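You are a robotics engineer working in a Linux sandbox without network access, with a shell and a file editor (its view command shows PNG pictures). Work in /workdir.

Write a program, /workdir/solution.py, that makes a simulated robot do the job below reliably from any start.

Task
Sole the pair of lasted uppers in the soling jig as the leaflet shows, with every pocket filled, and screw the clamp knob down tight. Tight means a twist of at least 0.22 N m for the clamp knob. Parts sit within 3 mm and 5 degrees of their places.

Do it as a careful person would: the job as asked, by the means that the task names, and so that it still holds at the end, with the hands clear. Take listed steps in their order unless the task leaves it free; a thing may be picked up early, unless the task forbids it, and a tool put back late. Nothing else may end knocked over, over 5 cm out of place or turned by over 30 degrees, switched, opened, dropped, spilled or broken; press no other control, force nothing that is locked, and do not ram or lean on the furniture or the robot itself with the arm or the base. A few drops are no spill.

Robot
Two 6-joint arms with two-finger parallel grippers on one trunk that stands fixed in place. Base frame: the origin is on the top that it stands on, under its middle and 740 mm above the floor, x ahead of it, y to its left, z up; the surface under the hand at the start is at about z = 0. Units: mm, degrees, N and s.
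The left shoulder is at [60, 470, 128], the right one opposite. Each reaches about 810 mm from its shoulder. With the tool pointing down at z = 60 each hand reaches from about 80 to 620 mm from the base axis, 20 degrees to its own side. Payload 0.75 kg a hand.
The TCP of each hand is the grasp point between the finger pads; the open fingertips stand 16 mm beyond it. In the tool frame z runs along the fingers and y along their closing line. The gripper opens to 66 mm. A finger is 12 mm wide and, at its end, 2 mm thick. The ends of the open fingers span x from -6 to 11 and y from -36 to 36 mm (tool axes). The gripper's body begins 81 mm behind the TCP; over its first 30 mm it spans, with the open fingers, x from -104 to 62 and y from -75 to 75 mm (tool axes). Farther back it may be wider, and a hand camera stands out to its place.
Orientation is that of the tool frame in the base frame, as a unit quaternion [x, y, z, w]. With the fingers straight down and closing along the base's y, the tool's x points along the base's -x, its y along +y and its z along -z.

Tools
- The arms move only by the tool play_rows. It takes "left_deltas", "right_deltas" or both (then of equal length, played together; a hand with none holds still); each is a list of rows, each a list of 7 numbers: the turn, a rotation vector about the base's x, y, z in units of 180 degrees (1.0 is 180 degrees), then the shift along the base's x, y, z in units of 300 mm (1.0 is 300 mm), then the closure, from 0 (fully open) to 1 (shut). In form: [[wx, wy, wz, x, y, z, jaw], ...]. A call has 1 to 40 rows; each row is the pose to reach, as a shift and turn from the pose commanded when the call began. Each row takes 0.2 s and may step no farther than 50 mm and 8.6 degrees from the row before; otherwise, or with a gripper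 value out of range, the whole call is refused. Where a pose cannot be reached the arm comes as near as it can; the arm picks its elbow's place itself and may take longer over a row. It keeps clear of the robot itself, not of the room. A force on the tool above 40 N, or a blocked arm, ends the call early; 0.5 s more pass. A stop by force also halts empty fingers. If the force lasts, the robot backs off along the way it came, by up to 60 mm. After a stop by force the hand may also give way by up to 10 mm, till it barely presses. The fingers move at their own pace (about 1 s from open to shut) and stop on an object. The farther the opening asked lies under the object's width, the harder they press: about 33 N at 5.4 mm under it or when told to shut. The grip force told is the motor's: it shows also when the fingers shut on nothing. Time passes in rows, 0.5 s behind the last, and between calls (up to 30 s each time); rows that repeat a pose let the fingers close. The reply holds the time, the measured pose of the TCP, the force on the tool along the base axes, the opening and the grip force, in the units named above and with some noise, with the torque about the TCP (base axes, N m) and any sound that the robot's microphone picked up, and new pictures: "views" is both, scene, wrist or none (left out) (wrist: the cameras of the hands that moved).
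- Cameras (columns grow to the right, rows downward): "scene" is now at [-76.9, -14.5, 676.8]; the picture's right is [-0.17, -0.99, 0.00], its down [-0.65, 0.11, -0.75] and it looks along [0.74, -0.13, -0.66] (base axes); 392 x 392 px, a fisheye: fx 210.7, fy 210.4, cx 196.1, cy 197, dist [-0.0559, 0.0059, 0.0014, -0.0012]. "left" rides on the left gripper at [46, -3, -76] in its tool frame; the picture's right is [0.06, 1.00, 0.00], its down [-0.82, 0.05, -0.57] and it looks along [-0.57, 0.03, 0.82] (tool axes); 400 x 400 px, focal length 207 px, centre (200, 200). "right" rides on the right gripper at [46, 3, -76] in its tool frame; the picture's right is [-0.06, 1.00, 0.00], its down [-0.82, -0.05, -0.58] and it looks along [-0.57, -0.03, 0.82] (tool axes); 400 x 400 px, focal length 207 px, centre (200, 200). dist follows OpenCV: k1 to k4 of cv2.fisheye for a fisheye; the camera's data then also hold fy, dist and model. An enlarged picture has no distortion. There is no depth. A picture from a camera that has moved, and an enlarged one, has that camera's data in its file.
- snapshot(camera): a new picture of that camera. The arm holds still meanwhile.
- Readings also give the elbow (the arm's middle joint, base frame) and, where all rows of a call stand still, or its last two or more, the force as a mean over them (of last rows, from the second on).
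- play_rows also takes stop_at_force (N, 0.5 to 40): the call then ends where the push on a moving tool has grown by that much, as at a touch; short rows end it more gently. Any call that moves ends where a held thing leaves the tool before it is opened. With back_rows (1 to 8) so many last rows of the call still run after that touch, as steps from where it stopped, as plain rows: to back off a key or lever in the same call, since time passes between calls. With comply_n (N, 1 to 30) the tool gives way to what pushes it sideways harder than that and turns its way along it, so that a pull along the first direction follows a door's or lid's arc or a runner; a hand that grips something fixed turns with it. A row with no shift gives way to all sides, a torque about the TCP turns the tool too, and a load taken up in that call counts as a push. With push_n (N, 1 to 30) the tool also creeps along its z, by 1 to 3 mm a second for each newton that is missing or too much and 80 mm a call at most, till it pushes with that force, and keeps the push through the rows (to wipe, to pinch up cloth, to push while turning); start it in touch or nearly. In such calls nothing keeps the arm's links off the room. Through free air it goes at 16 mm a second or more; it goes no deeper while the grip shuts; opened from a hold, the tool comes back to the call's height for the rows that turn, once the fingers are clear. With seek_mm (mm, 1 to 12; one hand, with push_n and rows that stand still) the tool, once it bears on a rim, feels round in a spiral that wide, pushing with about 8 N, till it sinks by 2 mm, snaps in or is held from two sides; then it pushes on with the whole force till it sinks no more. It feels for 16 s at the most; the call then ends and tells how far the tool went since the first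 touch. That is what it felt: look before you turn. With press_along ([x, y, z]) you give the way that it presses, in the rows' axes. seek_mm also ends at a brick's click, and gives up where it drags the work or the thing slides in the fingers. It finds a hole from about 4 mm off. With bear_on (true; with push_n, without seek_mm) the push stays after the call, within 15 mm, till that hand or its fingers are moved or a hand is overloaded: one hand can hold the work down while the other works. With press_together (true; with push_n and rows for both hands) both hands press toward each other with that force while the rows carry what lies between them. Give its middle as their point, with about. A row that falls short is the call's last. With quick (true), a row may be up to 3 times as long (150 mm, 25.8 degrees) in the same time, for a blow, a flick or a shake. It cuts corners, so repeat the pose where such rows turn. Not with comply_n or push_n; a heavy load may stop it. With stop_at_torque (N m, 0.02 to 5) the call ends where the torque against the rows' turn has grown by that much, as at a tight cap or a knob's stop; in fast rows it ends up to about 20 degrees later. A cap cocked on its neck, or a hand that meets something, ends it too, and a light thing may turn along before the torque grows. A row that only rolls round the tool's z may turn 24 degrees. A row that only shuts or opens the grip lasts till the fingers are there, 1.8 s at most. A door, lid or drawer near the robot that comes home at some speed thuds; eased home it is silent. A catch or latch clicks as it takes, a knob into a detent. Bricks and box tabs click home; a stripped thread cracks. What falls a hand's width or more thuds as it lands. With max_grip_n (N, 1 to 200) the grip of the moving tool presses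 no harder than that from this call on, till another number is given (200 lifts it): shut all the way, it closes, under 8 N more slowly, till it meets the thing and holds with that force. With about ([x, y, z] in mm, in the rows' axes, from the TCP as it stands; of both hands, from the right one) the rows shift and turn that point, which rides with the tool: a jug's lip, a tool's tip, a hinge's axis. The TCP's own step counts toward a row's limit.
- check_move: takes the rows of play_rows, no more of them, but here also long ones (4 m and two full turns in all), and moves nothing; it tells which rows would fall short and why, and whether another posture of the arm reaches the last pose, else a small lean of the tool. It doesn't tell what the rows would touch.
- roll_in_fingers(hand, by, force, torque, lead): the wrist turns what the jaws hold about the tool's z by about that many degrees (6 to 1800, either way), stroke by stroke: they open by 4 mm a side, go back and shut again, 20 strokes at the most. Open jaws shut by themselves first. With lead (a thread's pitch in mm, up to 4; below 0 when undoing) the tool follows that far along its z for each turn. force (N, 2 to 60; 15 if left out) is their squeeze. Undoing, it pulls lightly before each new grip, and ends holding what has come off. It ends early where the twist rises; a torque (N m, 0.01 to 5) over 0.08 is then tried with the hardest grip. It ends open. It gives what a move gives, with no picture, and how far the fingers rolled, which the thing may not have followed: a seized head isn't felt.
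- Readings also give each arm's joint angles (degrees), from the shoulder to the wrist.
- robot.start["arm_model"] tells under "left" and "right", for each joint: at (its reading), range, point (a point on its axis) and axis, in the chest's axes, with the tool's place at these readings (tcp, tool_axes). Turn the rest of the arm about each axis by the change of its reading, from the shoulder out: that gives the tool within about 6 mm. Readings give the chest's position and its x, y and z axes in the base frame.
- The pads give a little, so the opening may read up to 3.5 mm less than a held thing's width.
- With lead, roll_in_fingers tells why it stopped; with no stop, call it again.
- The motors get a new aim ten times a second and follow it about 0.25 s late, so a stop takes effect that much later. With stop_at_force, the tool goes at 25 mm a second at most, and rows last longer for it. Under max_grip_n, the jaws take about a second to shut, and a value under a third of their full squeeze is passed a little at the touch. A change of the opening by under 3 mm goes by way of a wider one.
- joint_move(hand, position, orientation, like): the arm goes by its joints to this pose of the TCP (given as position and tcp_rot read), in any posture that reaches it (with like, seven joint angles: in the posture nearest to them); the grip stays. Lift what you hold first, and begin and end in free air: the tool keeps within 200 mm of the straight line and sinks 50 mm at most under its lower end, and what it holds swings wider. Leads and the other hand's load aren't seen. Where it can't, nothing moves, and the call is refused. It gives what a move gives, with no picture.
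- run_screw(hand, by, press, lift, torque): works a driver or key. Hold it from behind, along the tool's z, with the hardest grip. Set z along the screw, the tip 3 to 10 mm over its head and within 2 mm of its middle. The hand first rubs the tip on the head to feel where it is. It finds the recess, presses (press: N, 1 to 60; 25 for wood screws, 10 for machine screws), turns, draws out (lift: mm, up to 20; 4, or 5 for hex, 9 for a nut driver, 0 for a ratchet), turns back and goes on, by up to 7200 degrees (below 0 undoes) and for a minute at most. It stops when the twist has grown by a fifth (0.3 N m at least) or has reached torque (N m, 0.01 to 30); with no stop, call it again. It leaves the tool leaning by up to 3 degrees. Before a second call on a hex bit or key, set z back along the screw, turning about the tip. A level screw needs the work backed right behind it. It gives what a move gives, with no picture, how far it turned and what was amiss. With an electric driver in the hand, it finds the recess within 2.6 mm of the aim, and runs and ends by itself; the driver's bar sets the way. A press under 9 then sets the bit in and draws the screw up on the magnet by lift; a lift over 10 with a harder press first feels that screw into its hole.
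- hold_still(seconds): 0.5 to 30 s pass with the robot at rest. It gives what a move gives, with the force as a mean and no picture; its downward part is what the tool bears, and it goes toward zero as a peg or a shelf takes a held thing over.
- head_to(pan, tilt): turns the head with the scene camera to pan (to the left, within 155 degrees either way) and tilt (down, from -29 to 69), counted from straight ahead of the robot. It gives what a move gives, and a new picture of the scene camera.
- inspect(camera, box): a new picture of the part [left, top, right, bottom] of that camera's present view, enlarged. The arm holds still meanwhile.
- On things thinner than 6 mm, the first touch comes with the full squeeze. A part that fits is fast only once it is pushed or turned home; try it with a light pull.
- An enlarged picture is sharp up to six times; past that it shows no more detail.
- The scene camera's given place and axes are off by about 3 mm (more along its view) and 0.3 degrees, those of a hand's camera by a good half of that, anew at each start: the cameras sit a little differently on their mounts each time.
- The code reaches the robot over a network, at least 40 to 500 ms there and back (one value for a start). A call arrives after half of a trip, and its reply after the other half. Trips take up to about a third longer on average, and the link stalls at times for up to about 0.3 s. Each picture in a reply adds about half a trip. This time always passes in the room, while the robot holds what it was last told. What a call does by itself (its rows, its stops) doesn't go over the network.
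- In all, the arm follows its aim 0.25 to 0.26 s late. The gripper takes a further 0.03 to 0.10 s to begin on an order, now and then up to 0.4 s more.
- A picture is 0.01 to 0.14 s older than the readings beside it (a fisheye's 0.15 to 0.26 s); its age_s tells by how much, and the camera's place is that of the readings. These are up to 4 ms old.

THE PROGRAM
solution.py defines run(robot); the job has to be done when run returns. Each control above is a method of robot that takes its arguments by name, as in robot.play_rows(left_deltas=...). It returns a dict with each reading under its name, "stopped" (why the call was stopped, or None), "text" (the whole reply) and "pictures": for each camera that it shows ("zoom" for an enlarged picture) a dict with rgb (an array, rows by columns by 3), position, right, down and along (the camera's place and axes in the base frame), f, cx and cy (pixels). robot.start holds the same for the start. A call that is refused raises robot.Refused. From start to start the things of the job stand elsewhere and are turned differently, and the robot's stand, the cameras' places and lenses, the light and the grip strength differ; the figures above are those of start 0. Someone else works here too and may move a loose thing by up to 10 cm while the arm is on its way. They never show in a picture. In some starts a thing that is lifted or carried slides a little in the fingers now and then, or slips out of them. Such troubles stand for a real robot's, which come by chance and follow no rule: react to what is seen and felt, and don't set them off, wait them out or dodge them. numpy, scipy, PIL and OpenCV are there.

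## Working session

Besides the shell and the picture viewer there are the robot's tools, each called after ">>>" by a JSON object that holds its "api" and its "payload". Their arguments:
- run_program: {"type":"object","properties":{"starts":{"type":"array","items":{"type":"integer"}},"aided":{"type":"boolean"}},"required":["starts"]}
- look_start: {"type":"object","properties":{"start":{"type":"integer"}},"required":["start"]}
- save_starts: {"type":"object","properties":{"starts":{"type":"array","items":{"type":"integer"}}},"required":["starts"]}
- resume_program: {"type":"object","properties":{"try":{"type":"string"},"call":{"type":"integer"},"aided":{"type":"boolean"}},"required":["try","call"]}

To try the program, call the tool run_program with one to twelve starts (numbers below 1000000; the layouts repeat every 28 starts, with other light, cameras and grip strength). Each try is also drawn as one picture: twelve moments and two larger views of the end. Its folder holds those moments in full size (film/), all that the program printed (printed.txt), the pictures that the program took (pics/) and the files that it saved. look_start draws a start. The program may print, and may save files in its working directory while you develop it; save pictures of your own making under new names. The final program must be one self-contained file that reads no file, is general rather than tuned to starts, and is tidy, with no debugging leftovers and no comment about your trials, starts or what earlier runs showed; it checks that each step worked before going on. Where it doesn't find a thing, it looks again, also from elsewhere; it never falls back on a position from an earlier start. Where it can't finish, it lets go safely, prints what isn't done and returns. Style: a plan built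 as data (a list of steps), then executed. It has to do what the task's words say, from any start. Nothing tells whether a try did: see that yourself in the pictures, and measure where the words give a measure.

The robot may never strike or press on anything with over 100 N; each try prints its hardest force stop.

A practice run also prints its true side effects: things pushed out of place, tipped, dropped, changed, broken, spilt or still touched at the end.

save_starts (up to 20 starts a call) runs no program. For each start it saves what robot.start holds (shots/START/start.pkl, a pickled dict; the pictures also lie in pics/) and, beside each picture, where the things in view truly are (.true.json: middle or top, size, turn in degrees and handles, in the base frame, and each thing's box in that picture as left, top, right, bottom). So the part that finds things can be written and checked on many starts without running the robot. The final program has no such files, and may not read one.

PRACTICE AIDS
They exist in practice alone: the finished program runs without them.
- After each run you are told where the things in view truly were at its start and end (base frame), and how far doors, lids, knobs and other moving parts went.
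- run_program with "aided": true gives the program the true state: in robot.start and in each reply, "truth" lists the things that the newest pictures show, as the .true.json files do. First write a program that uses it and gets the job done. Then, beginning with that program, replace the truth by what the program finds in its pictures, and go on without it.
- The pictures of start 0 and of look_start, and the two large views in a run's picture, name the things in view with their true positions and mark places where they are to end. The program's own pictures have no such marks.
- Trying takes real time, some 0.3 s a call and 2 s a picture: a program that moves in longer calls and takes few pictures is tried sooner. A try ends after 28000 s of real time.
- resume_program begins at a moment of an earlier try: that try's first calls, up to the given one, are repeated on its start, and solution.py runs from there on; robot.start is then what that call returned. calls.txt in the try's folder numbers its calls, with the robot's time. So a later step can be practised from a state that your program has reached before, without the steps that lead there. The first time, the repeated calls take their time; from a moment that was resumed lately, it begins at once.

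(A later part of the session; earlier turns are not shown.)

```bash
cd /workdir && cat src/e_scene.py src/f_plan.py
```

```text
# ---------------------------------------------------------------- where things are

class Thing:
    """Something in the scene. It rides on its parent (an arm or another thing), or lies on the table."""

    def __init__(self, belief, name, kind):
        self.belief, self.name, self.kind = belief, name, kind
        self.parent, self.known, self.done, self.width = None, False, False, 0.0

    def put(self, T, spread, parent=None, pivot=np.eye(4)):
        """Take it to be at T in its parent's frame, give or take the spread about the pivot."""
        self.parent, self.known, self.before, self.after = parent, True, T @ pivot, inv(pivot)
        self.belief.reset(self.name, spread)

    def local(self, values=None):
        return self.before @ twist((values or self.belief)[self.name]) @ self.after

    def pose(self, values=None):
        return self.local(values) if self.parent is None else self.parent.pose(values) @ self.local(values)

    def lineage(self):
        return [self] + (self.parent.lineage() if isinstance(self.parent, Thing) else [])

    def loosen(self, spread):
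        self.belief.loosen(self.name, spread)


def lying(across, yaw):
    """The spread of something that lies flat."""
    return [across, across, 0.1, 0.05, 0.05, yaw]


def free(along, about):
    return [along] * 3 + [about] * 3


class Ground:
    """The height of everything on the table, and the same widened by several margins."""

    CORNER, SIZE = np.array([-200, -850]), np.array([1100, 1700])
    MARGINS = (0, 1, 2, 3, 4, 6, 8, 11, 15)

    def __init__(self, blocks):
        level = np.zeros(self.SIZE, np.uint8)
        for outline, height in sorted(blocks, key=lambda block: block[1]):
            corners = np.round((outline - self.CORNER)[:, ::-1] * 8).astype(np.int32)
            cv2.fillPoly(level, [corners], int(np.clip(height, 0, 255)), shift=3)
        levels = [level]
        for step in np.diff(self.MARGINS):
            shape = cv2.MORPH_RECT if len(levels) == 2 else cv2.MORPH_ELLIPSE
            levels.append(cv2.dilate(levels[-1], cv2.getStructuringElement(shape, (2 * step + 1,) * 2)))
        self.levels = np.dstack(levels)

    def room(self, points):
        """The widest margin that all these points keep; -1 if one of them strikes something."""
        i, j = np.clip(np.round(points[:, :2] - self.CORNER).astype(int), 0, self.SIZE - 1).T
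        clear = np.all(self.levels[i, j] <= np.minimum(points[:, 2:], 254), 0).sum()
        return self.MARGINS[clear - 1] if clear else -1


class Overhead:
    """Pictures from one place, laid on the table's plane, in tints relative to the table's own."""

    STEP, CORNER, SIZE = 2.0, np.array([-60, -680]), (440, 680)

    def __init__(self, views, cameras, screens):
        self.eye = cameras[0][:3, 3]
        points = at_height(self.CORNER + self.STEP * np.indices(self.SIZE).reshape(2, -1).T, 0)
        rgb, inside = np.zeros((*self.SIZE, 3), np.float32), np.zeros(self.SIZE)
        for view, camera in zip(views, cameras):
            pixels = view.pixels(carry(inv(camera), points)).reshape(*self.SIZE, 2)
            depth = np.minimum(pixels, view.size - 1 - pixels).min(2)
            better = depth > inside
            rgb[better], inside[better] = view.colours(pixels)[better], depth[better]
        valid = (inside > 0).astype(np.uint8)
        for points in screens:
            cv2.fillConvexPoly(valid, cv2.convexHull(self.cells(points)[:, ::-1].astype(np.int32)), 0)
        table = np.median(rgb[valid > 0], 0)
        tint = np.log((np.where(valid[..., None], rgb, table) + 8) / (table + 8))
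        red, blue = tint[..., 0] - tint[..., 1], tint[..., 2] - tint[..., 1]
        self.hue, self.saturation = np.degrees(np.arctan2(blue, red)), np.hypot(red, blue)
        level = tint.mean(2)
        around = cv2.medianBlur(np.clip(128 + 100 * level, 0, 255).astype(np.uint8), 61) / 100 - 1.28
        self.brightness = level - np.clip(around, -0.3, 0.3)
        slope = np.hypot(*np.gradient(cv2.GaussianBlur(level, (0, 0), 0.8)))
        self.relief = cv2.erode(cv2.dilate(slope, np.ones((7, 7))), np.ones((13, 13)))

    def cells(self, points):
        """Where points in the room show in the grid."""
        below = self.eye[:2] + (points[:, :2] - self.eye[:2]) * self.eye[2] / np.maximum(self.eye[2] - points[:, 2:], 20)
        return (below - self.CORNER) / self.STEP

    def places(self, kind, count):
        """The likeliest (x, y, yaw) for the patch of a kind's colour."""
        colour, (outline, height) = kind.colour, kind.patch
        mask = (self.brightness > colour.brightness[0]) & (self.brightness < colour.brightness[1]) & (self.relief >= colour.relief)
        if colour.hue is None:
            mask &= self.saturation < colour.saturation
        else:
            mask &= (self.saturation > colour.saturation) & (np.abs(wrap(self.hue - colour.hue)) < 20)
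        nearer = 1 - height / self.eye[2]
        outline = (outline - kind.middle[:2]) / nearer / self.STEP
        half = int(norm(outline).max()) + 9
        yaws = [0] if kind.turns == ANY_TURN else range(0, 180, 12)
        answers = []
        for yaw in yaws:
            inner = np.zeros((2 * half + 1,) * 2, np.float32)
            cv2.fillPoly(inner, [np.round(outline @ turn('z', -yaw)[:2, :2] + half)[:, ::-1].astype(np.int32)], 1)
            ring = cv2.dilate(inner, np.ones((15, 15))) - cv2.dilate(inner, np.ones((7, 7)))
            answers.append(cv2.filter2D(mask.astype(np.float32), -1, inner / inner.sum() - ring / ring.sum()))
        best, which = np.max(answers, 0), np.argmax(answers, 0)
        found = []
        while len(found) < count and best.max() > 0.12:
            i, j = np.unravel_index(best.argmax(), best.shape)
            xy = self.eye[:2] + (self.CORNER + self.STEP * np.array([i, j]) - self.eye[:2]) * nearer
            if abs(xy[1]) < np.interp(xy[0], [0, 60, 150, 220], [380, 380, 540, 640]) and norm(xy) > 55:
                found.append((*xy, yaws[which[i, j]]))
            cv2.circle(best, (int(j), int(i)), int(0.8 * (half - 9)) + 5, 0, -1)
        return found


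def fisheye_pixels(picture, points):
    lens = np.array([[picture['f'], 0, picture['cx']], [0, picture['fy'], picture['cy']], [0, 0, 1.0]])
    seen = carry(inv(View(picture).given), points)[None]
    return cv2.fisheye.projectPoints(seen, np.zeros(3), np.zeros(3), lens, np.array(picture['dist'], float))[0][0]


def in_sight(view, camera, thing):
    seen = carry(inv(camera) @ thing.pose(), thing.kind.shapes[0].points)
    pixels = view.pixels(seen)
    return np.any((seen[:, 2] > 20) & np.all((pixels > -30) & (pixels < view.size + 30), 1))


def merit(fit):
    return np.dot(fit.scores, fit.counts) / max(sum(fit.counts), 1)


class Scene:
    """The jig, the leaflet and the parts, as the cameras find them."""

    WALL = 320.0

    def __init__(self, robot, belief, kinds):
        self.robot, self.belief = robot, belief
        self.jig, self.leaflet = Thing(belief, 'jig', JIG), Thing(belief, 'leaflet', LEAFLET)
        self.parts = [Thing(belief, f'{kind.name} {number}', kind) for number, kind in enumerate(kinds)]
        belief.reset('head', [3, 3, 4, 0.3, 0.3, 0.3])

    def things(self):
        return [thing for thing in [self.jig, self.leaflet] + self.parts if thing.known]

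    def loose(self, kind=None):
        return [part for part in self.parts if not part.done and kind in (None, part.kind)]

    def ground(self, without=None):
        blocks = [(circle(52), 20), (circle(36), 255), (rectangle(400, 1700, self.jig.pose()[0, 3] + self.WALL + 200), 255)]
        for y in (-470, 470):
            blocks += [(circle(116, 16, 60, y), 22), (circle(80, 16, 60, y), 170)]
        for thing in self.things():
            if thing is not without:
                T = thing.pose()
                blocks += [(carry(T, at_height(outline, 0))[:, :2], T[2, 3] + height + 0.3) for outline, height in thing.kind.blocks]
        return Ground(blocks)

    # from the head

    def tiles(self):
        """Enlarged pictures of the whole table."""
        picture = self.robot.head_to(pan=0, tilt=60)['pictures']['scene']
        views = []
        for x in (170, 520):
            for y in (-370, 0, 370):
                corners = fisheye_pixels(picture, at_height(rectangle(370, 390, x, y), 0))
                middle, half = (corners.min(0) + corners.max(0)) / 2, np.ptp(corners, axis=0).max() / 2
                box = [int(v) for v in (*(middle - half), *(middle + half))]
                views.append(View(self.robot.inspect(camera='scene', box=box)['pictures']['zoom']))
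        return views

    @staticmethod
    def head_camera(view, values):
        return view.given @ twist(values['head'])

    def match(self, kind, views, camera_of, start, spread, search=0, reaches=(6, 3, 2)):
        """Lay a kind on the edges near a flat pose: the pose found, and the fit."""
        backs = [inv(camera_of(view, self.belief)) for view in views]

        def layout_of(x):
            T = start @ flat(x[0], x[1], 0, x[2])
            return [(view, shape, back @ T, True) for view, back in zip(views, backs) for shape in kind.shapes]

        x, information = np.zeros(3), prior(spread)
        if search:
            x, _ = coarse_fit(layout_of, x, information + prior(1e3, 1e3, 0.1), search)
        fit = Fit(layout_of, x, information, reaches)
        return start @ flat(fit.x[0], fit.x[1], 0, fit.x[2]), fit

    def settle_in(self, thing, T, views, camera_of, groups):
        """Enter a thing that was found at T into the belief."""
        thing.put(T, lying(20, 10))
        self.belief.accept(self.belief.fit(groups + [thing.name], lambda values: [
            (view, shape, inv(camera_of(view, values)) @ thing.pose(values), True)
            for view in views for shape in thing.kind.shapes], (2,)))
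        thing.loosen(lying(0.6, 0.2 if thing is self.jig else 1.5))

    def find_fixtures(self, views):
        def best(thing, views, starts, spread, search):
            found = [self.match(thing.kind, views, self.head_camera, start, spread, search, (10, 5, 3, 2)) for start in starts]
            T, fit = max(found, key=lambda pair: np.dot(pair[1].scores, pair[1].counts))
            if merit(fit) < 0.45:
                raise Trouble(f'the {thing.name} was not found')
            self.settle_in(thing, T, views, self.head_camera, [])

        best(self.jig, views[4:5], [flat(370, 0, 0, yaw) for yaw in range(-12, 13, 4)], [80, 80, 8], 120)
        behind = [self.jig.pose() @ shift(x, y) for x in (130, 142, 160) for y in range(-120, 121, 15)]
        best(self.leaflet, views[3:], behind, [30, 60, 4], 0)

    def find_parts(self, views, camera_of, groups, wanted):
        """Look for these parts on the table, the tall ones first; those that are not seen become unknown."""
        cameras = [camera_of(view, self.belief) for view in views]
        for part in wanted:
            part.known = False
        for batch in ([part for part in wanted if (part.kind.height > 50) == tall] for tall in (True, False)):
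            screens = [carry(thing.pose(), np.vstack([shape.points for shape in thing.kind.shapes]))
                       for thing in self.things() if thing is not self.jig]
            overhead, sightings = Overhead(views, cameras, screens), []
            for kind in {part.kind.name: part.kind for part in batch}.values():
                for x, y, yaw in overhead.places(kind, sum(part.kind.colour == kind.colour for part in batch) + 2):
                    sightings.append((*self.sighting(kind, x, y, yaw, views, cameras, camera_of), kind))
            for score, T, view, kind in sorted(sightings, key=lambda sighting: -sighting[0]):
                taken = [carry(part.pose(), part.kind.middle) for part in self.parts if part.known]
                missing = [part for part in batch if part.kind is kind and not part.known]
                if score > 0.5 and missing and all(norm(carry(T, kind.middle) - other) > 12 for other in taken):
                    self.settle_in(missing[0], T, [view], camera_of, groups)

    def sighting(self, kind, x, y, yaw, views, cameras, camera_of):
        """How well a kind fits round a patch of its colour, its pose there, and the view that shows it."""
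        centred = [np.abs(view.pixels(carry(inv(camera), [[x, y, kind.patch[1]]]))[0] - view.size / 2).max()
                   for view, camera in zip(views, cameras)]
        view = views[np.argmin(centred)]
        back = shift(*-kind.middle)
        extra = range(0, 360, 24) if kind.height > 50 else HALF_TURN if len(kind.turns) == 1 else (0,)
        found = [self.match(kind, [view], camera_of, flat(x, y, 0, yaw + e) @ back, [8, 8, 12], 10) for e in extra]
        T, _ = max(found, key=lambda pair: merit(pair[1]))
        found += [self.match(kind, [view], camera_of, T @ offset, [8, 8, 12])
                  for offset in (shift(), shift(x=-4), shift(x=4), shift(y=-3), shift(y=3))]
        T, fit = max(found, key=lambda pair: merit(pair[1]))
        return merit(fit), T, view

    # from a hand

    def look(self, arm, view, focus, search=0, guesses=({},), reaches=(8, 4, 2), near=130):
        """Fit the things in focus, their neighbours and the fingers to a picture of the hand's camera.

        The fit has a score and a count of edge samples for each thing.
        """
        camera = arm.camera()
        others = [thing for thing in self.things() if thing not in focus and in_sight(view, camera, thing)]
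        centre = arm.pose()[:2, 3]
        tracked = focus + [thing for thing in others if thing is self.jig or
                           thing is not self.leaflet and norm(thing.pose()[:2, 3] - centre) < near]
        covers = [thing for thing in others if thing not in tracked]
        fingers = [(FINGERS[side], shift(y=side * arm.gap / 2)) for side in (-1, 1)]

        def layout_from(values):
            back, hand = inv(arm.camera(values)), inv(arm.mount(values))
            return ([(view, shape, T, thing in tracked) for thing in tracked + covers
                     for T in [back @ thing.pose(values)] for shape in thing.kind.shapes]
                    + [(view, shape, hand @ T, False) for shape, T in fingers])

        names = list(dict.fromkeys(member.name for thing in tracked for member in thing.lineage()))
        fit = self.belief.fit(arm.groups + names, layout_from, reaches, search, guesses)
        owners = np.array([number for number, thing in enumerate(tracked) for _ in thing.kind.shapes])
        counts, hits = (np.bincount(owners, weights) for weights in (fit.counts, np.multiply(fit.counts, fit.scores)))
        fit.count, fit.score = dict(zip(tracked, counts)), dict(zip(tracked, hits / np.maximum(counts, 1)))
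        return fit


# ---------------------------------------------------------------- choosing grips and ways

Grasp = namedtuple('Grasp', 'tool width cost')
Choice = namedtuple('Choice', 'cost arm grasp pick_turn place_turn')
LEANS = (0, -6, 6, -12, 12, -20, 20, -28, 28)


def grasps(kind):
    """The tool poses, in a kind's own frame, that it can be held with."""
    result = []
    for grip in kind.grips:
        for lean in LEANS:
            R = turn('z', grip.yaw) @ DOWN @ turn('y', lean)
            tips = carry(R, FINGERTIP)
            middle = [*tips.mean(0)[:2], tips[:, 2].min()]
            tool = shift(grip.x, grip.y, grip.tips) @ shift(*np.negative(middle)) @ R
            result.append(Grasp(tool, grip.width, grip.cost + (lean / 15) ** 2))
    return result


def station_cost(arm, ground, points, T, rise):
    """How awkward it is for the tool to come down to T from that much higher."""
    slack = arm.slack(arm.solve(T))
    if slack < 0:
        return np.inf
    room = ground.room(carry(T, points))
    if room < 0:
        return np.inf
    slack = min(slack, arm.slack(arm.solve(shift(z=rise) @ T)))
    return 12 / (1 + room) + 20 / (4 + slack) if slack >= 0 else np.inf


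def stations(arm, ground, kind, T, rise, chosen=None):
    """For each grasp of a part at T: its least cost over the part's turns, and that turn."""
    result = []
    for grasp in chosen or grasps(kind):
        points = hand_points(grasp.width + 5)
        result.append(min((station_cost(arm, ground, points, T @ turn('z', t) @ grasp.tool, rise), t) for t in kind.turns))
    return result


def best_choice(arm, kind, picks, places, chosen=None):
    return min((Choice(grasp.cost + pick[0] + place[0], arm, grasp, pick[1], place[1])
                for grasp, pick, place in zip(chosen or grasps(kind), picks, places)), key=lambda choice: choice.cost)


def cheapest(kind, costs, count=4):
    """The few grasps that suit a station best, with their entries."""
    pairs = sorted(zip(grasps(kind), costs), key=lambda pair: pair[0].cost + pair[1][0])[:count]
    return [grasp for grasp, _ in pairs], [entry for _, entry in pairs]


def free_spots(ground, kind, near):
    """Some poses near a point at which a part can lie on the table with room all round."""
    grid = sorted(((x, y) for x in range(110, 440, 30) for y in range(-420, 421, 30)), key=lambda p: norm(np.subtract(p, near)))
    yaws = [0] if kind.turns == ANY_TURN else range(0, 360 // len(kind.turns), 45)
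    margin = skin(prism(grown(kind.blocks[0][0], 6), 1, 3), 6)
    spots = (flat(x, y, 0, yaw) for x, y in grid for yaw in yaws)
    return list(islice((spot for spot in spots if ground.room(carry(spot, margin)) >= 11), 12 * len(yaws)))


def relay(arms, ground, part, picks, places):
    """The best way to move a part to a free spot from which it can be put in its place: (cost, choice, spot)."""
    kind, best = part.kind, (np.inf, None, None)
    first = min(arms, key=lambda arm: min(picks[arm]))
    second = min(arms, key=lambda arm: min(places[arm]))
    first_grasps, first_picks = cheapest(kind, picks[first])
    second_grasps, second_places = cheapest(kind, places[second])
    for spot in free_spots(ground, kind, (200, (first.shoulder[1] + second.shoulder[1]) * 0.3)):
        choice = best_choice(first, kind, first_picks, stations(first, ground, kind, spot, 30, first_grasps), first_grasps)
        onward = best_choice(second, kind, stations(second, ground, kind, spot, 30, second_grasps), second_places, second_grasps)
        best = min(best, (choice.cost + onward.cost, choice, spot), key=lambda entry: entry[0])
    return best


def raised(arm, T, height, pull=0.0):
    """The joints for the tool at least this high above T, drawn toward the shoulder as far as it takes."""
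    toward = np.r_[unit(arm.shoulder[:2] - T[:2, 3]), 0]
    for extra in range(0, 200, 10):
        joints = arm.solve(shift(*(toward * (pull + extra))) @ shift(z=max(0.0, height - T[2, 3])) @ T)
        if arm.slack(joints) >= -2:
            return joints
    return None


def between(arm, a, b):
    """Evenly spaced joints from a (left out) to b."""
    tools = [arm.forward(a + (b - a) * share) for share in np.linspace(0, 1, 7)]
    steps = np.array([untwist(inv(one) @ other) for one, other in zip(tools, tools[1:])])
    count = int(6 * max(norm(steps[:, :3]).max() / 38, norm(steps[:, 3:]).max() / 7)) + 1
    return [a + (b - a) * (k + 1) / count for k in range(count)]


def route(arm, ground, points, goal):
    """The lowest way to these joints on which the points (tool frame) keep clear of everything."""
    start, end = arm.pose(), arm.pose(joints=goal)
    ends = [carry(T, points[::40]) for T in (start, end)]
    best, lowest = (-np.inf, None), min(start[2, 3], end[2, 3])
    ways = [(height, pull) for height in (0, 90, 120, 150, 180, 215, 250, 300) for pull in (0, 70, 150) if not 0 < height < lowest]
    for height, pull in sorted(ways, key=lambda way: way[0] + way[1]):
        corners = [arm.joints, raised(arm, start, height, pull), raised(arm, end, height, pull), goal]
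        if any(corner is None for corner in corners):
            continue
        path = [joints for a, b in zip(corners, corners[1:]) if norm(a - b) > 0.3 for joints in between(arm, a, b) + [b]] or [goal]
        spare = 0.0
        for a, b in zip([arm.joints] + path, path):
            for share in (0.33, 0.67, 1.0):
                T = arm.pose(joints=a + (b - a) * share)
                away = min(norm(carry(T, points[::40]) - there).max() for there in ends)
                need = np.clip((away - 12) / 4, 0, 15)
                if need:
                    spare = min(spare, ground.room(carry(shift(z=-need) @ T, points)) - min(need, 11))
            if spare <= best[0]:
                break
        if spare > -1:
            return path
        best = max(best, (spare, path), key=lambda entry: entry[0])
    if best[0] < -7:
        raise Trouble('there is no clear way')
    return best[1]
```

```bash
cd /workdir && cat dev.py m_ref.py S.py L.py m_upper.py; ls runs | tail -20
```

```text
import pickle,glob,json,sys,time
for f in sorted(glob.glob('/workdir/src/*.py')):
    exec(compile(open(f).read(),f,'exec'))
np.set_printoptions(precision=2,suppress=True,linewidth=200)
def draw(view,items,scale=2):
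    im=cv2.resize(np.clip(view.rgb[...,::-1],0,255).astype(np.uint8),None,fx=scale,fy=scale,interpolation=cv2.INTER_CUBIC)
    for px,col in items:
        for u in px: cv2.circle(im,tuple(np.round(((u+.5)*scale-.5)*16).astype(int)),14,col,-1,cv2.LINE_AA,4)
    return im
def sheet(ims,cols,path='/tmp/m.png'):
    S=max(max(i.shape[:2]) for i in ims); o=[]
    for i in ims:
        c=np.zeros((S,S,3),np.uint8); c[:i.shape[0],:i.shape[1]]=i; o.append(c)
    while len(o)%cols: o.append(np.zeros((S,S,3),np.uint8))
    cv2.imwrite(path,np.vstack([np.hstack(o[i:i+cols]) for i in range(0,len(o),cols)]))
def reading(l,h): return pose(l[h+'_position'],Rotation.from_quat(l[h+'_tcp_rot']).as_matrix())
def drawfit(fit,view,scale=2):
    it=[]
    for e,(f,w) in zip(fit.edges,fit.picks):
        if e.view is view and len(e): it+=[(e.pixels[w>0.4],(0,255,0)),(e.pixels[w<=0.4],(0,0,255))]
    return draw(view,it,scale)
def bundle(build,th,th0,ths,obs,reaches=(4,3,2,2),verbose=True,spacing=3.0):
    """build(th)->dict name->Shape. obs: dicts with x, info, layout(x,shapes)."""
    th=np.array(th,float); n=len(th); Pth=np.diag(1/np.square(ths))
    for reach in reaches:
        S=build(th); names={id(s):k for k,s in S.items()}
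        dS=[build(th+0.01*e) for e in np.eye(n)]
        D={k:np.stack([(d[k].points-S[k].points)/0.01 for d in dS],2) for k in S}
        data=[]
        for o in obs:
            lo=lambda x:o['layout'](x,S); lay=lo(o['x']); E=edges_in(lay,spacing); tr=[l for l in lay if l[3]]
            Jx=np.einsum('nk,nkj->nj',np.vstack([e.normals for e in E]),linearise(lo,o['x'],E)); Jt=[]
            for e,(v,s,T,_) in zip(E,tr):
                if not len(e): continue
                e.scan(reach+1)
                G=np.stack([(e.offsets(T,e.points+0.01*a)-e.offsets(T))/0.01 for a in np.eye(3)],1)
                if id(s) in names:
                    d=D[names[id(s)]]; dP=d[e.first]*(1-e.share[...,None])+d[e.second]*e.share[...,None]; Jt.append(np.einsum('nk,nkj->nj',G,dP))
                else: Jt.append(np.zeros((len(e),n)))
            E=[e for e in E if len(e)]
            if not E: continue
            data.append(dict(o=o,E=E,Jx=Jx,Jt=np.vstack(Jt),dx=np.zeros(len(o['x'])),cuts=np.cumsum([len(e) for e in E])[:-1],tw=np.concatenate([e.weights for e in E])))
        dt=np.zeros(n)
        for spread in np.geomspace(reach*0.6,max(0.7,reach*0.2),5):
            H=Pth.copy(); g=-Pth@(th-th0); 
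            for d in data:
                off=d['Jx']@d['dx']+d['Jt']@dt
                pk=[e.choose(a,spread) for e,a in zip(d['E'],np.split(off,d['cuts']))]
                f,w=(np.concatenate(c) for c in zip(*pk)); d['res']=f-off; d['w']=w; w=w*d['tw']; o=d['o']
                o['edges'],o['picks']=d['E'],pk
                A=(d['Jx'].T*w)@d['Jx']+o['info']; B=(d['Jx'].T*w)@d['Jt']; a=(d['Jx'].T*w)@f-o['info']@o['x']
                d['Ai']=np.linalg.inv(A); d['B']=B; d['a']=a
                H+=(d['Jt'].T*w)@d['Jt']-B.T@d['Ai']@B; g+=(d['Jt'].T*w)@f-B.T@d['Ai']@a
            dt=np.linalg.solve(H,g)
            for d in data: d['dx']=d['Ai']@(d['a']-d['B']@dt)
        th=th+dt
        for d in data: d['o']['x']=d['o']['x']+d['dx']; d['o']['score']=d['w'].mean()
        r=np.concatenate([d['res'] for d in data]); w=np.concatenate([d['w'] for d in data])
        if verbose: print('reach',reach,'rms',np.sqrt((w*r*r).sum()/w.sum()).round(3),'score',w.mean().round(3),'step',np.abs(dt).max().round(2),flush=True)
    return th,np.sqrt(np.diag(np.linalg.inv(H)))
class O:
    def __init__(s,o): s.edges,s.picks=o['edges'],o['picks']
def partviews(name=None):
    out=[]
    for d in pickle.load(open('/workdir/partviews.pkl','rb')):
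        if name and name not in d['t']['name']: continue
        v=View.__new__(View); v.__dict__=dict(d['view']); v.rgb=v.rgb.astype(np.float32); d['v']=v
        d['P']=flat(*d['t']['centre'][:2],0,d['t']['yaw']); out.append(d)
    return out
def rectify(v,C,z,L=180,W=80,k=6):
    X,Y=np.meshgrid((np.arange(L*k)+.5)/k-L/2,W/2-(np.arange(W*k)+.5)/k)
    px=v.pixels(carry(C,np.c_[X.ravel(),Y.ravel(),np.full(X.size,z)])).reshape(*X.shape,2).astype(np.float32)
    im=np.clip(cv2.remap(v.rgb,px,None,cv2.INTER_CUBIC)[...,::-1],0,255).astype(np.uint8).copy()
    for x in range(-(L//20)*10,L//2+1,10):
        for y in range(-(W//20)*10,W//2+1,10): cv2.circle(im,(int((x+L/2)*k),int((W/2-y)*k)),3 if x==0 or y==0 else 1,(0,255,255),-1)
    return im
def mkview(d):
    v=View.__new__(View); v.__dict__=dict(d); v.rgb=v.rgb.astype(np.float32); return v
def looks(run):
    L=pickle.load(open(glob.glob(f'/workdir/runs/{run}*/log.pkl')[0],'rb')); out={}
    for l in L:
        if l['n']>0: l['v']=mkview(l['view']); out[l['n']]=l
    return out
KIND={k.name:k for k in [JIG,LEAFLET]+[s.kind for s in PLAN if s.kind]}
def crop(l,name,T=None,half=40,out=450,dots=True):
    k=KIND[l['things'][name][0]]; T=l['things'][name][1] if T is None else T; v=l['v']; C=inv(l['cam'])@T
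    c=v.pixels(carry(C,[k.middle+[0,0,k.height*.7]]))[0]; h=half*v.f/C[2,3]; s=out/(2*h)
    M=np.array([[s,0,out/2-s*c[0]],[0,s,out/2-s*c[1]]]); im=cv2.warpAffine(np.clip(v.rgb[...,::-1],0,255).astype(np.uint8),M,(out,out),flags=cv2.INTER_CUBIC)
    if dots:
        for sh in k.shapes:
            for u in Edges(v,sh,C,[],max(1.5,9/s)).pixels: cv2.circle(im,tuple(np.round((M[:,:2]@u+M[:,2])*16).astype(int)),14,(0,255,255),-1,cv2.LINE_AA,4)
    cv2.putText(im,f"{l['n']} {l['step']}",(3,14),0,.5,(0,255,0)); return im
exec(open('dev.py').read())
def collect(runs,want,pred):
    """looks in which a thing whose kind name contains want lies still"""
    out=[]
    for r in runs:
        for n,l in looks(r).items():
            for name,(k,T) in l['things'].items():
                if want in k and pred(l,name,T):
                    C=inv(l['cam'])@T; u=l['v'].pixels(carry(C,[KIND[k].middle]))[0]
                    if 0<C[2,3]<300 and np.all(np.abs(u-l['v'].size/2)<170): out.append((l,name,k,T))
    return out
def mkobs(l,name,k,T,key,Tn,spread):
    v=l['v']; J=l['things']['jig'][1]; side=l['side']; M=inv(l['cam'])@l['tool']
    others=[(KIND[kk],TT) for nn,(kk,TT) in l['things'].items() if nn not in (name,'jig','leaflet') and norm(TT[:2,3]-T[:2,3])<140]
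    def layout(x,S):
        B=inv(l['cam']@twist(x[:6])); out=[(v,s,B@Tn@twist(x[6:12]),True) for s in S[key]] if isinstance(S.get(key),list) else [(v,S[n],B@Tn@twist(x[6:12]),True) for n in S if n.startswith(key)]
        out+=[(v,s,B@J,True) for s in JIG.shapes]+[(v,s,B@TT,False) for kk,TT in others for s in kk.shapes]
        return out+[(v,FINGERS[s],M@shift(y=s*l['gap']/2),False) for s in(-1,1)]
    return dict(x=np.zeros(12),info=prior([.7,.7,.7,.15,.15,.15],spread),layout=layout,l=l)
def show(obs,idx):
    sheet([cv2.resize(drawfit(O(obs[i]),obs[i]['l']['v'],1.5),(450,450),interpolation=cv2.INTER_AREA) for i in idx],4)
def level(T,z): return flat(T[0,3],T[1,3],z,yaw_of(T))
import sys,glob,re
# S.py run: one line per step
for f in sorted(glob.glob(f'/workdir/runs/{sys.argv[1]}*/out.txt')):
    print(f.split('/')[-2]); cur=''
    for l in open(f):
        l=l.rstrip()
        if l.startswith('=='):
            if cur and (len(sys.argv)<3 or re.search(sys.argv[2],cur)): print(cur)
            cur=re.sub(r' call (\d+) t .*',r' c\1',l[3:]).replace('left','L').replace('right','R')
        elif 'choice' in l: cur+=' '+re.sub(r'.*\] (.)\w+ cost (\S+) w (\d+) lean (\d+)',r'\1 \2 w\3 l\4',l)
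        elif l.startswith('   miss'): cur+=' |'+re.sub(r'\s+',' ',l[8:l.index('proud')+10])
        elif l.startswith('   rests'): cur+=' R'+re.sub(r'\s+',' ',l[9:])
        elif l.startswith('  L'): m=re.match(r'  L(\d+)',l); last=m.group(1)
        elif not l.startswith('  gap'): cur+=f' !!L{last} '+l[-60:]
    print(cur)
import sys,glob,subprocess
# L.py run n n n ... [cols]: sheet of look pictures
import cv2,numpy as np
d=glob.glob(f'/workdir/runs/{sys.argv[1]}*')[0]; ns=[]
for a in sys.argv[2:]:
    ns+=list(range(int(a.split('-')[0]),int(a.split('-')[-1])+1))
ims=[cv2.imread(f'{d}/L{n:03d}.jpg') for n in ns]; ims=[i for i in ims if i is not None]; cols=3 if len(ims)<=6 else 4
S=600 if cols==3 else 450; ims=[cv2.resize(i,(S,S),interpolation=cv2.INTER_AREA) for i in ims]
cols=min(cols,len(ims))
while len(ims)%cols: ims.append(np.zeros_like(ims[0]))
cv2.imwrite('/tmp/m.png',np.vstack([np.hstack(ims[i:i+cols]) for i in range(0,len(ims),cols)]))
exec(open('m_parts.py').read().split("if __name__")[0])
PINK=(-1,0.6,0.4)
pm=pickle.load(open('model_midsole.pkl','rb')); SOLE=BASE+NRM*pm['d'][:,None]
def m3(P,m): return P if m>0 else (P*[1,-1,1])[::-1]
def upper(p,m):
    o=oval(p['nl'],p['nw'],p['ne'],24,p['nx']); N=np.vstack([prism(o,48,p['H']-p['c']),at_height(grown(o,-p['c']),p['H'])])
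    ring=oval(p['cl'],p['cw'],2.3,16,p['cx']); a=np.arange(16)*np.pi/8; z=p['cz'][0]+p['cz'][1]*np.cos(a)+p['cz'][2]*np.cos(2*a); r=p['cr']
    inner=np.c_[grown(ring,-r*.7),z+r*.7*0]
    C=np.vstack([np.c_[grown(ring,r*np.cos(t)),z+r*np.sin(t)] for t in np.radians([-60,-30,0,30,60,90])])
    neck=Shape(1).piece(N,TEAL,group='n').piece(inner,TEAL,group='n',weight=.3).solid(N)
    rest=Shape().piece(C,PINK,weight=.5)
    for k in('rear','front'): rest.line(m3(p[k],m),BRIGHT,closed=False)
    rest.line(m3(p['toe'],m),DARK,closed=False)
    B=np.vstack([at_height(grown(SOLE,p['o1']),p['z1']),at_height(SOLE+NRM*np.interp(np.arange(36),np.arange(0,36,3),p['o2'],period=36)[:,None],12),p['toe']+[0,0,1],C,p['rear'],p['front'],p['heel']])
    rest.piece(m3(B,m),DARK,weight=.5)
    return [neck,rest]
P=dict(nl=(39,2),nw=(20,2),ne=(2.8,.5),nx=(-46,3),H=(79,3),c=(1,.5),cl=(49,2),cw=(25,2),cx=(-48,2),cz=([48,2,4],3),cr=(3,.7),
  rear=([[-16,17,38],[-12,10,48],[-10,0,52],[-12,-10,48],[-16,-17,38]],[3,1,3]*5),front=([[-4,-18,34],[0,-10,44],[2,0,48],[0,10,44],[-4,18,34]],[3,1,3]*5),
  toe=([[48,-22,16],[60,-21,17],[68,-16,18],[71,-8,18],[68,0,18],[60,7,17],[48,13,16]],2),o1=(-4.5,1),z1=(2,1),o2=(np.full(12,-4.5),1.5),heel=([[-73,0,28],[-62,14,28],[-62,-14,28]],2))
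p=fitmodel('upper',P,upper,(16,12,8,6,4,3,2,2),show=(0,2,3,8,17,23))
012_start14
012_start17
012_start3
012_start5
013_start0
014_start0
014_start17
014_start5
015_start0
016_start0
016_start17
016_start5
017_start0
017_start11
017_start17
017_start5
018_start0
018_start11
018_start17
018_start5
```

```bash
cd /workdir && ls runs/018_start0 | grep -v '^L' | head -50; ls runs/018_start0/film; tail -30 runs/018_start0/out.txt; tail -30 runs/018_start0/calls.txt
```

```text
calls.txt
film
film.png
log.pkl
out.txt
pics
printed.txt
solution.py
state_101.pkl
state_119.pkl
state_136.pkl
state_155.pkl
state_175.pkl
state_193.pkl
state_210.pkl
state_227.pkl
state_245.pkl
state_258.pkl
state_277.pkl
state_30.pkl
state_324.pkl
state_343.pkl
state_393.pkl
state_412.pkl
state_462.pkl
state_49.pkl
state_520.pkl
state_66.pkl
state_84.pkl
00_0s.png
01_57s.png
02_102s.png
03_151s.png
04_225s.png
05_320s.png
06_504s.png
07_695s.png
08_913s.png
09_1077s.png
10_1270s.png
11_1418s.png
  L287 jig:0.78/210 sur 3.6 arm [ 0.5 -1.2 -0.2] own [-0.  0.  0.  0.  0. -0.]
  L288 jig:0.86/216 sur 3.3 arm [0.7 0.9 0.1] own [ 0.  0. -0.  0.  0. -0.]
  L289 jig:0.76/188 sur 2.5 arm [-0.   0.7  0.2] own [ 0. -0. -0. -0. -0. -0.]
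  L290 jig:0.85/152 sur 1.6 arm [-0.5 -0.1 -0. ] own [-0. -0.  0. -0.  0. -0.]
  L291 jig:0.71/150 sur 1.7 arm [-0.3  0.5  0.1] own [ 0.  0. -0.  0.  0.  0.]
  L292 jig:0.71/150 sur 1.7 arm [-0.3  0.5  0.1] own [ 0.  0. -0.  0.  0.  0.]
  L293 jig:0.71/150 sur 1.7 arm [-0.3  0.5  0.1] own [ 0.  0. -0.  0.  0.  0.]
  L294 jig:0.78/150 sur 2.0 arm [-0.4  0.2  0.2] own [-0. -0.  0. -0.  0. -0.]
  L295 jig:0.82/205 sur 1.5 arm [-0.4  0.2  0.2] own [ 0. -0.  0. -0.  0.  0.]
  L296 jig:0.83/220 sur 2.0 arm [ 0.  -0.2  0.4] own [ 0. -0.  0. -0.  0.  0.]
  L297 jig:0.75/192 sur 1.4 arm [-0.   0.3  0.3] own [ 0.  0. -0.  0. -0.  0.]
== clamp knob call 520 t 1359
  choice clamp knob 19 [ 223. -145.] right cost 3.2 w 36 lean 6 
  L298 amp knob 19:0.86/47 sur 0.6 arm [-0.2 -0.1  0.1] own [ 0.   0.5  0.  -0.  -0.   0.1]
  L299 amp knob 19:0.80/68 sur 1.2 arm [-0.3 -0.2 -0.1] own [-0.2  0.   0.1  0.  -0.  -0.9]
  gap 0.0 -> 35.1 32.6N z 20.0 F [0.44 0.82 6.4 ]
  L300 amp knob 19:0.56/82 jig:0.71/149 sur 2.5 arm [-0.3 -0.2  0.4] own [-0.9 -0.  -0.6  1.  -2.2  0.3]
  L301 amp knob 19:0.57/81 jig:0.71/149 sur 2.6 arm [-0.3 -0.2  0.4] own [-0.9 -0.  -0.6  1.3 -2.1  0.8]
  L302 amp knob 19:0.57/81 jig:0.71/149 sur 2.6 arm [-0.3 -0.2  0.4] own [-0.9 -0.  -0.6  1.3 -2.1  0.8]
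  L303 amp knob 19:0.52/81 jig:0.69/154 sur 1.8 arm [0.1 0.1 0.4] own [ 0.  -0.2  0.   0.3 -0.3  0.4]
  L304 amp knob 19:0.53/81 jig:0.69/155 sur 1.8 arm [0.1 0.1 0.4] own [ 0.  -0.2  0.  -0.  -0.6  0.3]
  L305 amp knob 19:0.53/81 jig:0.69/155 sur 1.8 arm [0.1 0.1 0.4] own [ 0.  -0.2  0.  -0.  -0.6  0.3]
  L306 amp knob 19:0.56/81 jig:0.70/153 sur 1.6 arm [-0.2  0.1  0.1] own [-0.1  0.1  0.1  0.2  0.5  0.6]
  L307 amp knob 19:0.56/81 jig:0.70/153 sur 1.6 arm [-0.2  0.1  0.1] own [-0.1  0.1  0.1  0.2  0.5  0.6]
  L308 amp knob 19:0.56/81 jig:0.70/153 sur 1.6 arm [-0.2  0.1  0.1] own [-0.1  0.1  0.1  0.2  0.5  0.6]
   miss [-0.5  0.1  0.9 -0.   0.8 -0.3] proud 1.2 [ 9.4 18.1  5.9]
  gap 41.0 -> 41.0 0.0N z 169.8 F [ 6.6  13.12  2.93]
  L309 amp knob 19:0.78/61 sur 2.7 arm [ 0.4 -0.1 -0.2] own [-0.   0.  -3.9 -0.2 -1.3  0.1]
   rests [-0.   0.  -3.9 -0.2 -1.3  0.1]
END calls 537 t 1417.8 real 1796
508 1319.2 s play_rows
509 1324.4 s play_rows
510 1324.7 s snapshot
511 1332.1 s play_rows
512 1332.4 s snapshot
513 1340.8 s play_rows
514 1341.1 s snapshot
515 1345.6 s play_rows
516 1345.9 s snapshot
517 1353.7 s play_rows
518 1353.9 s snapshot
519 1358.6 s play_rows
520 1358.8 s snapshot
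521 1364.2 s play_rows
522 1364.4 s snapshot
523 1366.5 s play_rows
524 1366.9 s snapshot
525 1369.2 s play_rows
526 1370.5 s play_rows
527 1372.1 s play_rows
528 1380.0 s play_rows
529 1380.2 s snapshot
530 1388.8 s play_rows
531 1389.0 s snapshot
532 1399.2 s play_rows
533 1399.5 s snapshot
534 1407.6 s play_rows
535 1409.3 s play_rows
536 1409.6 s snapshot
537 1417.8 s play_rows
```

View /workdir/runs/018_start0/film.png

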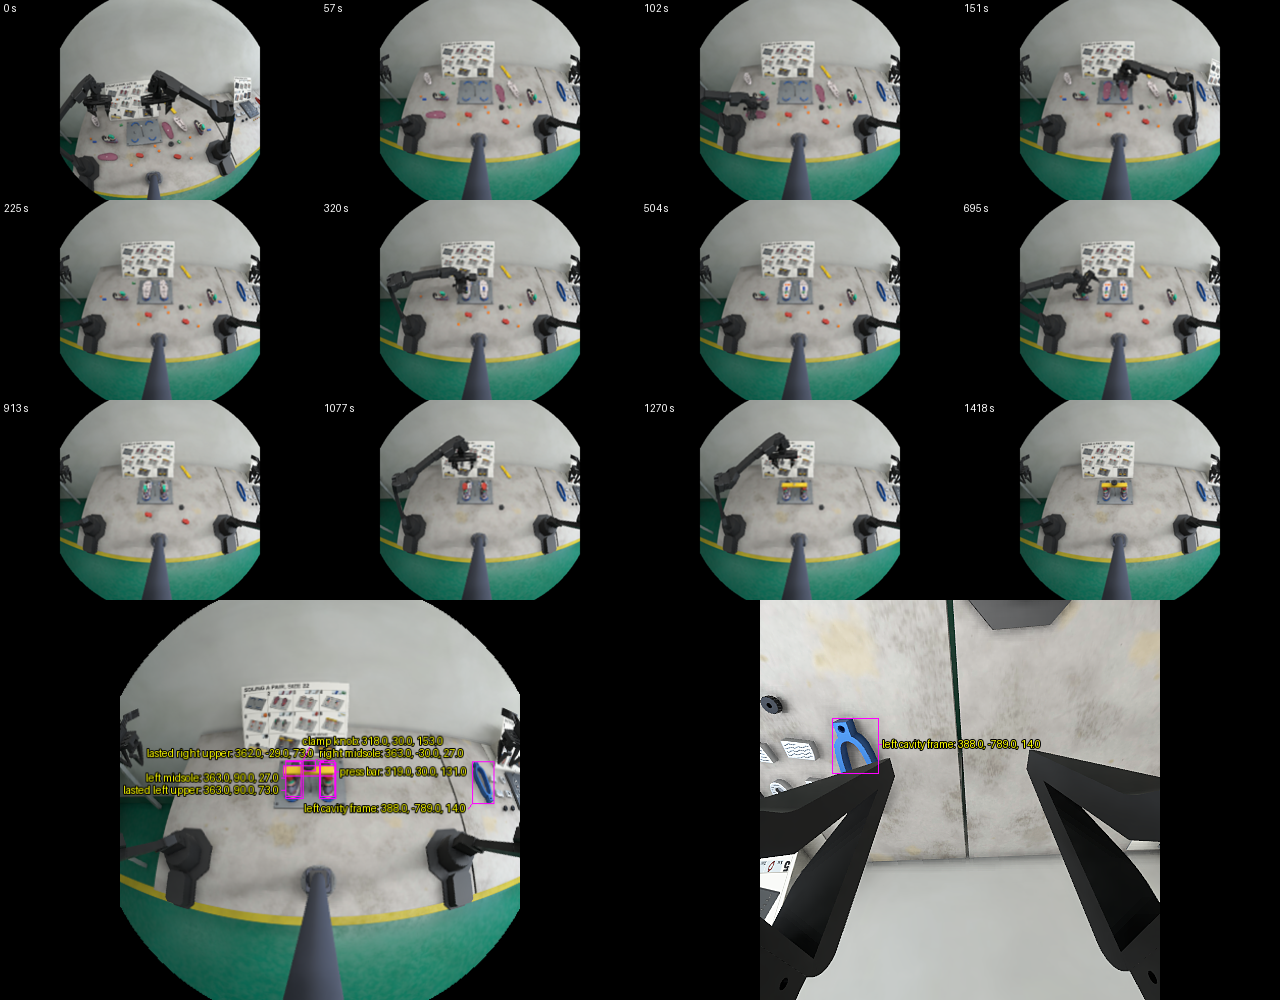

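```bash
cd /workdir && python L.py 018_start0 298 299 300 303 306 309
```

```text
(no output)
```

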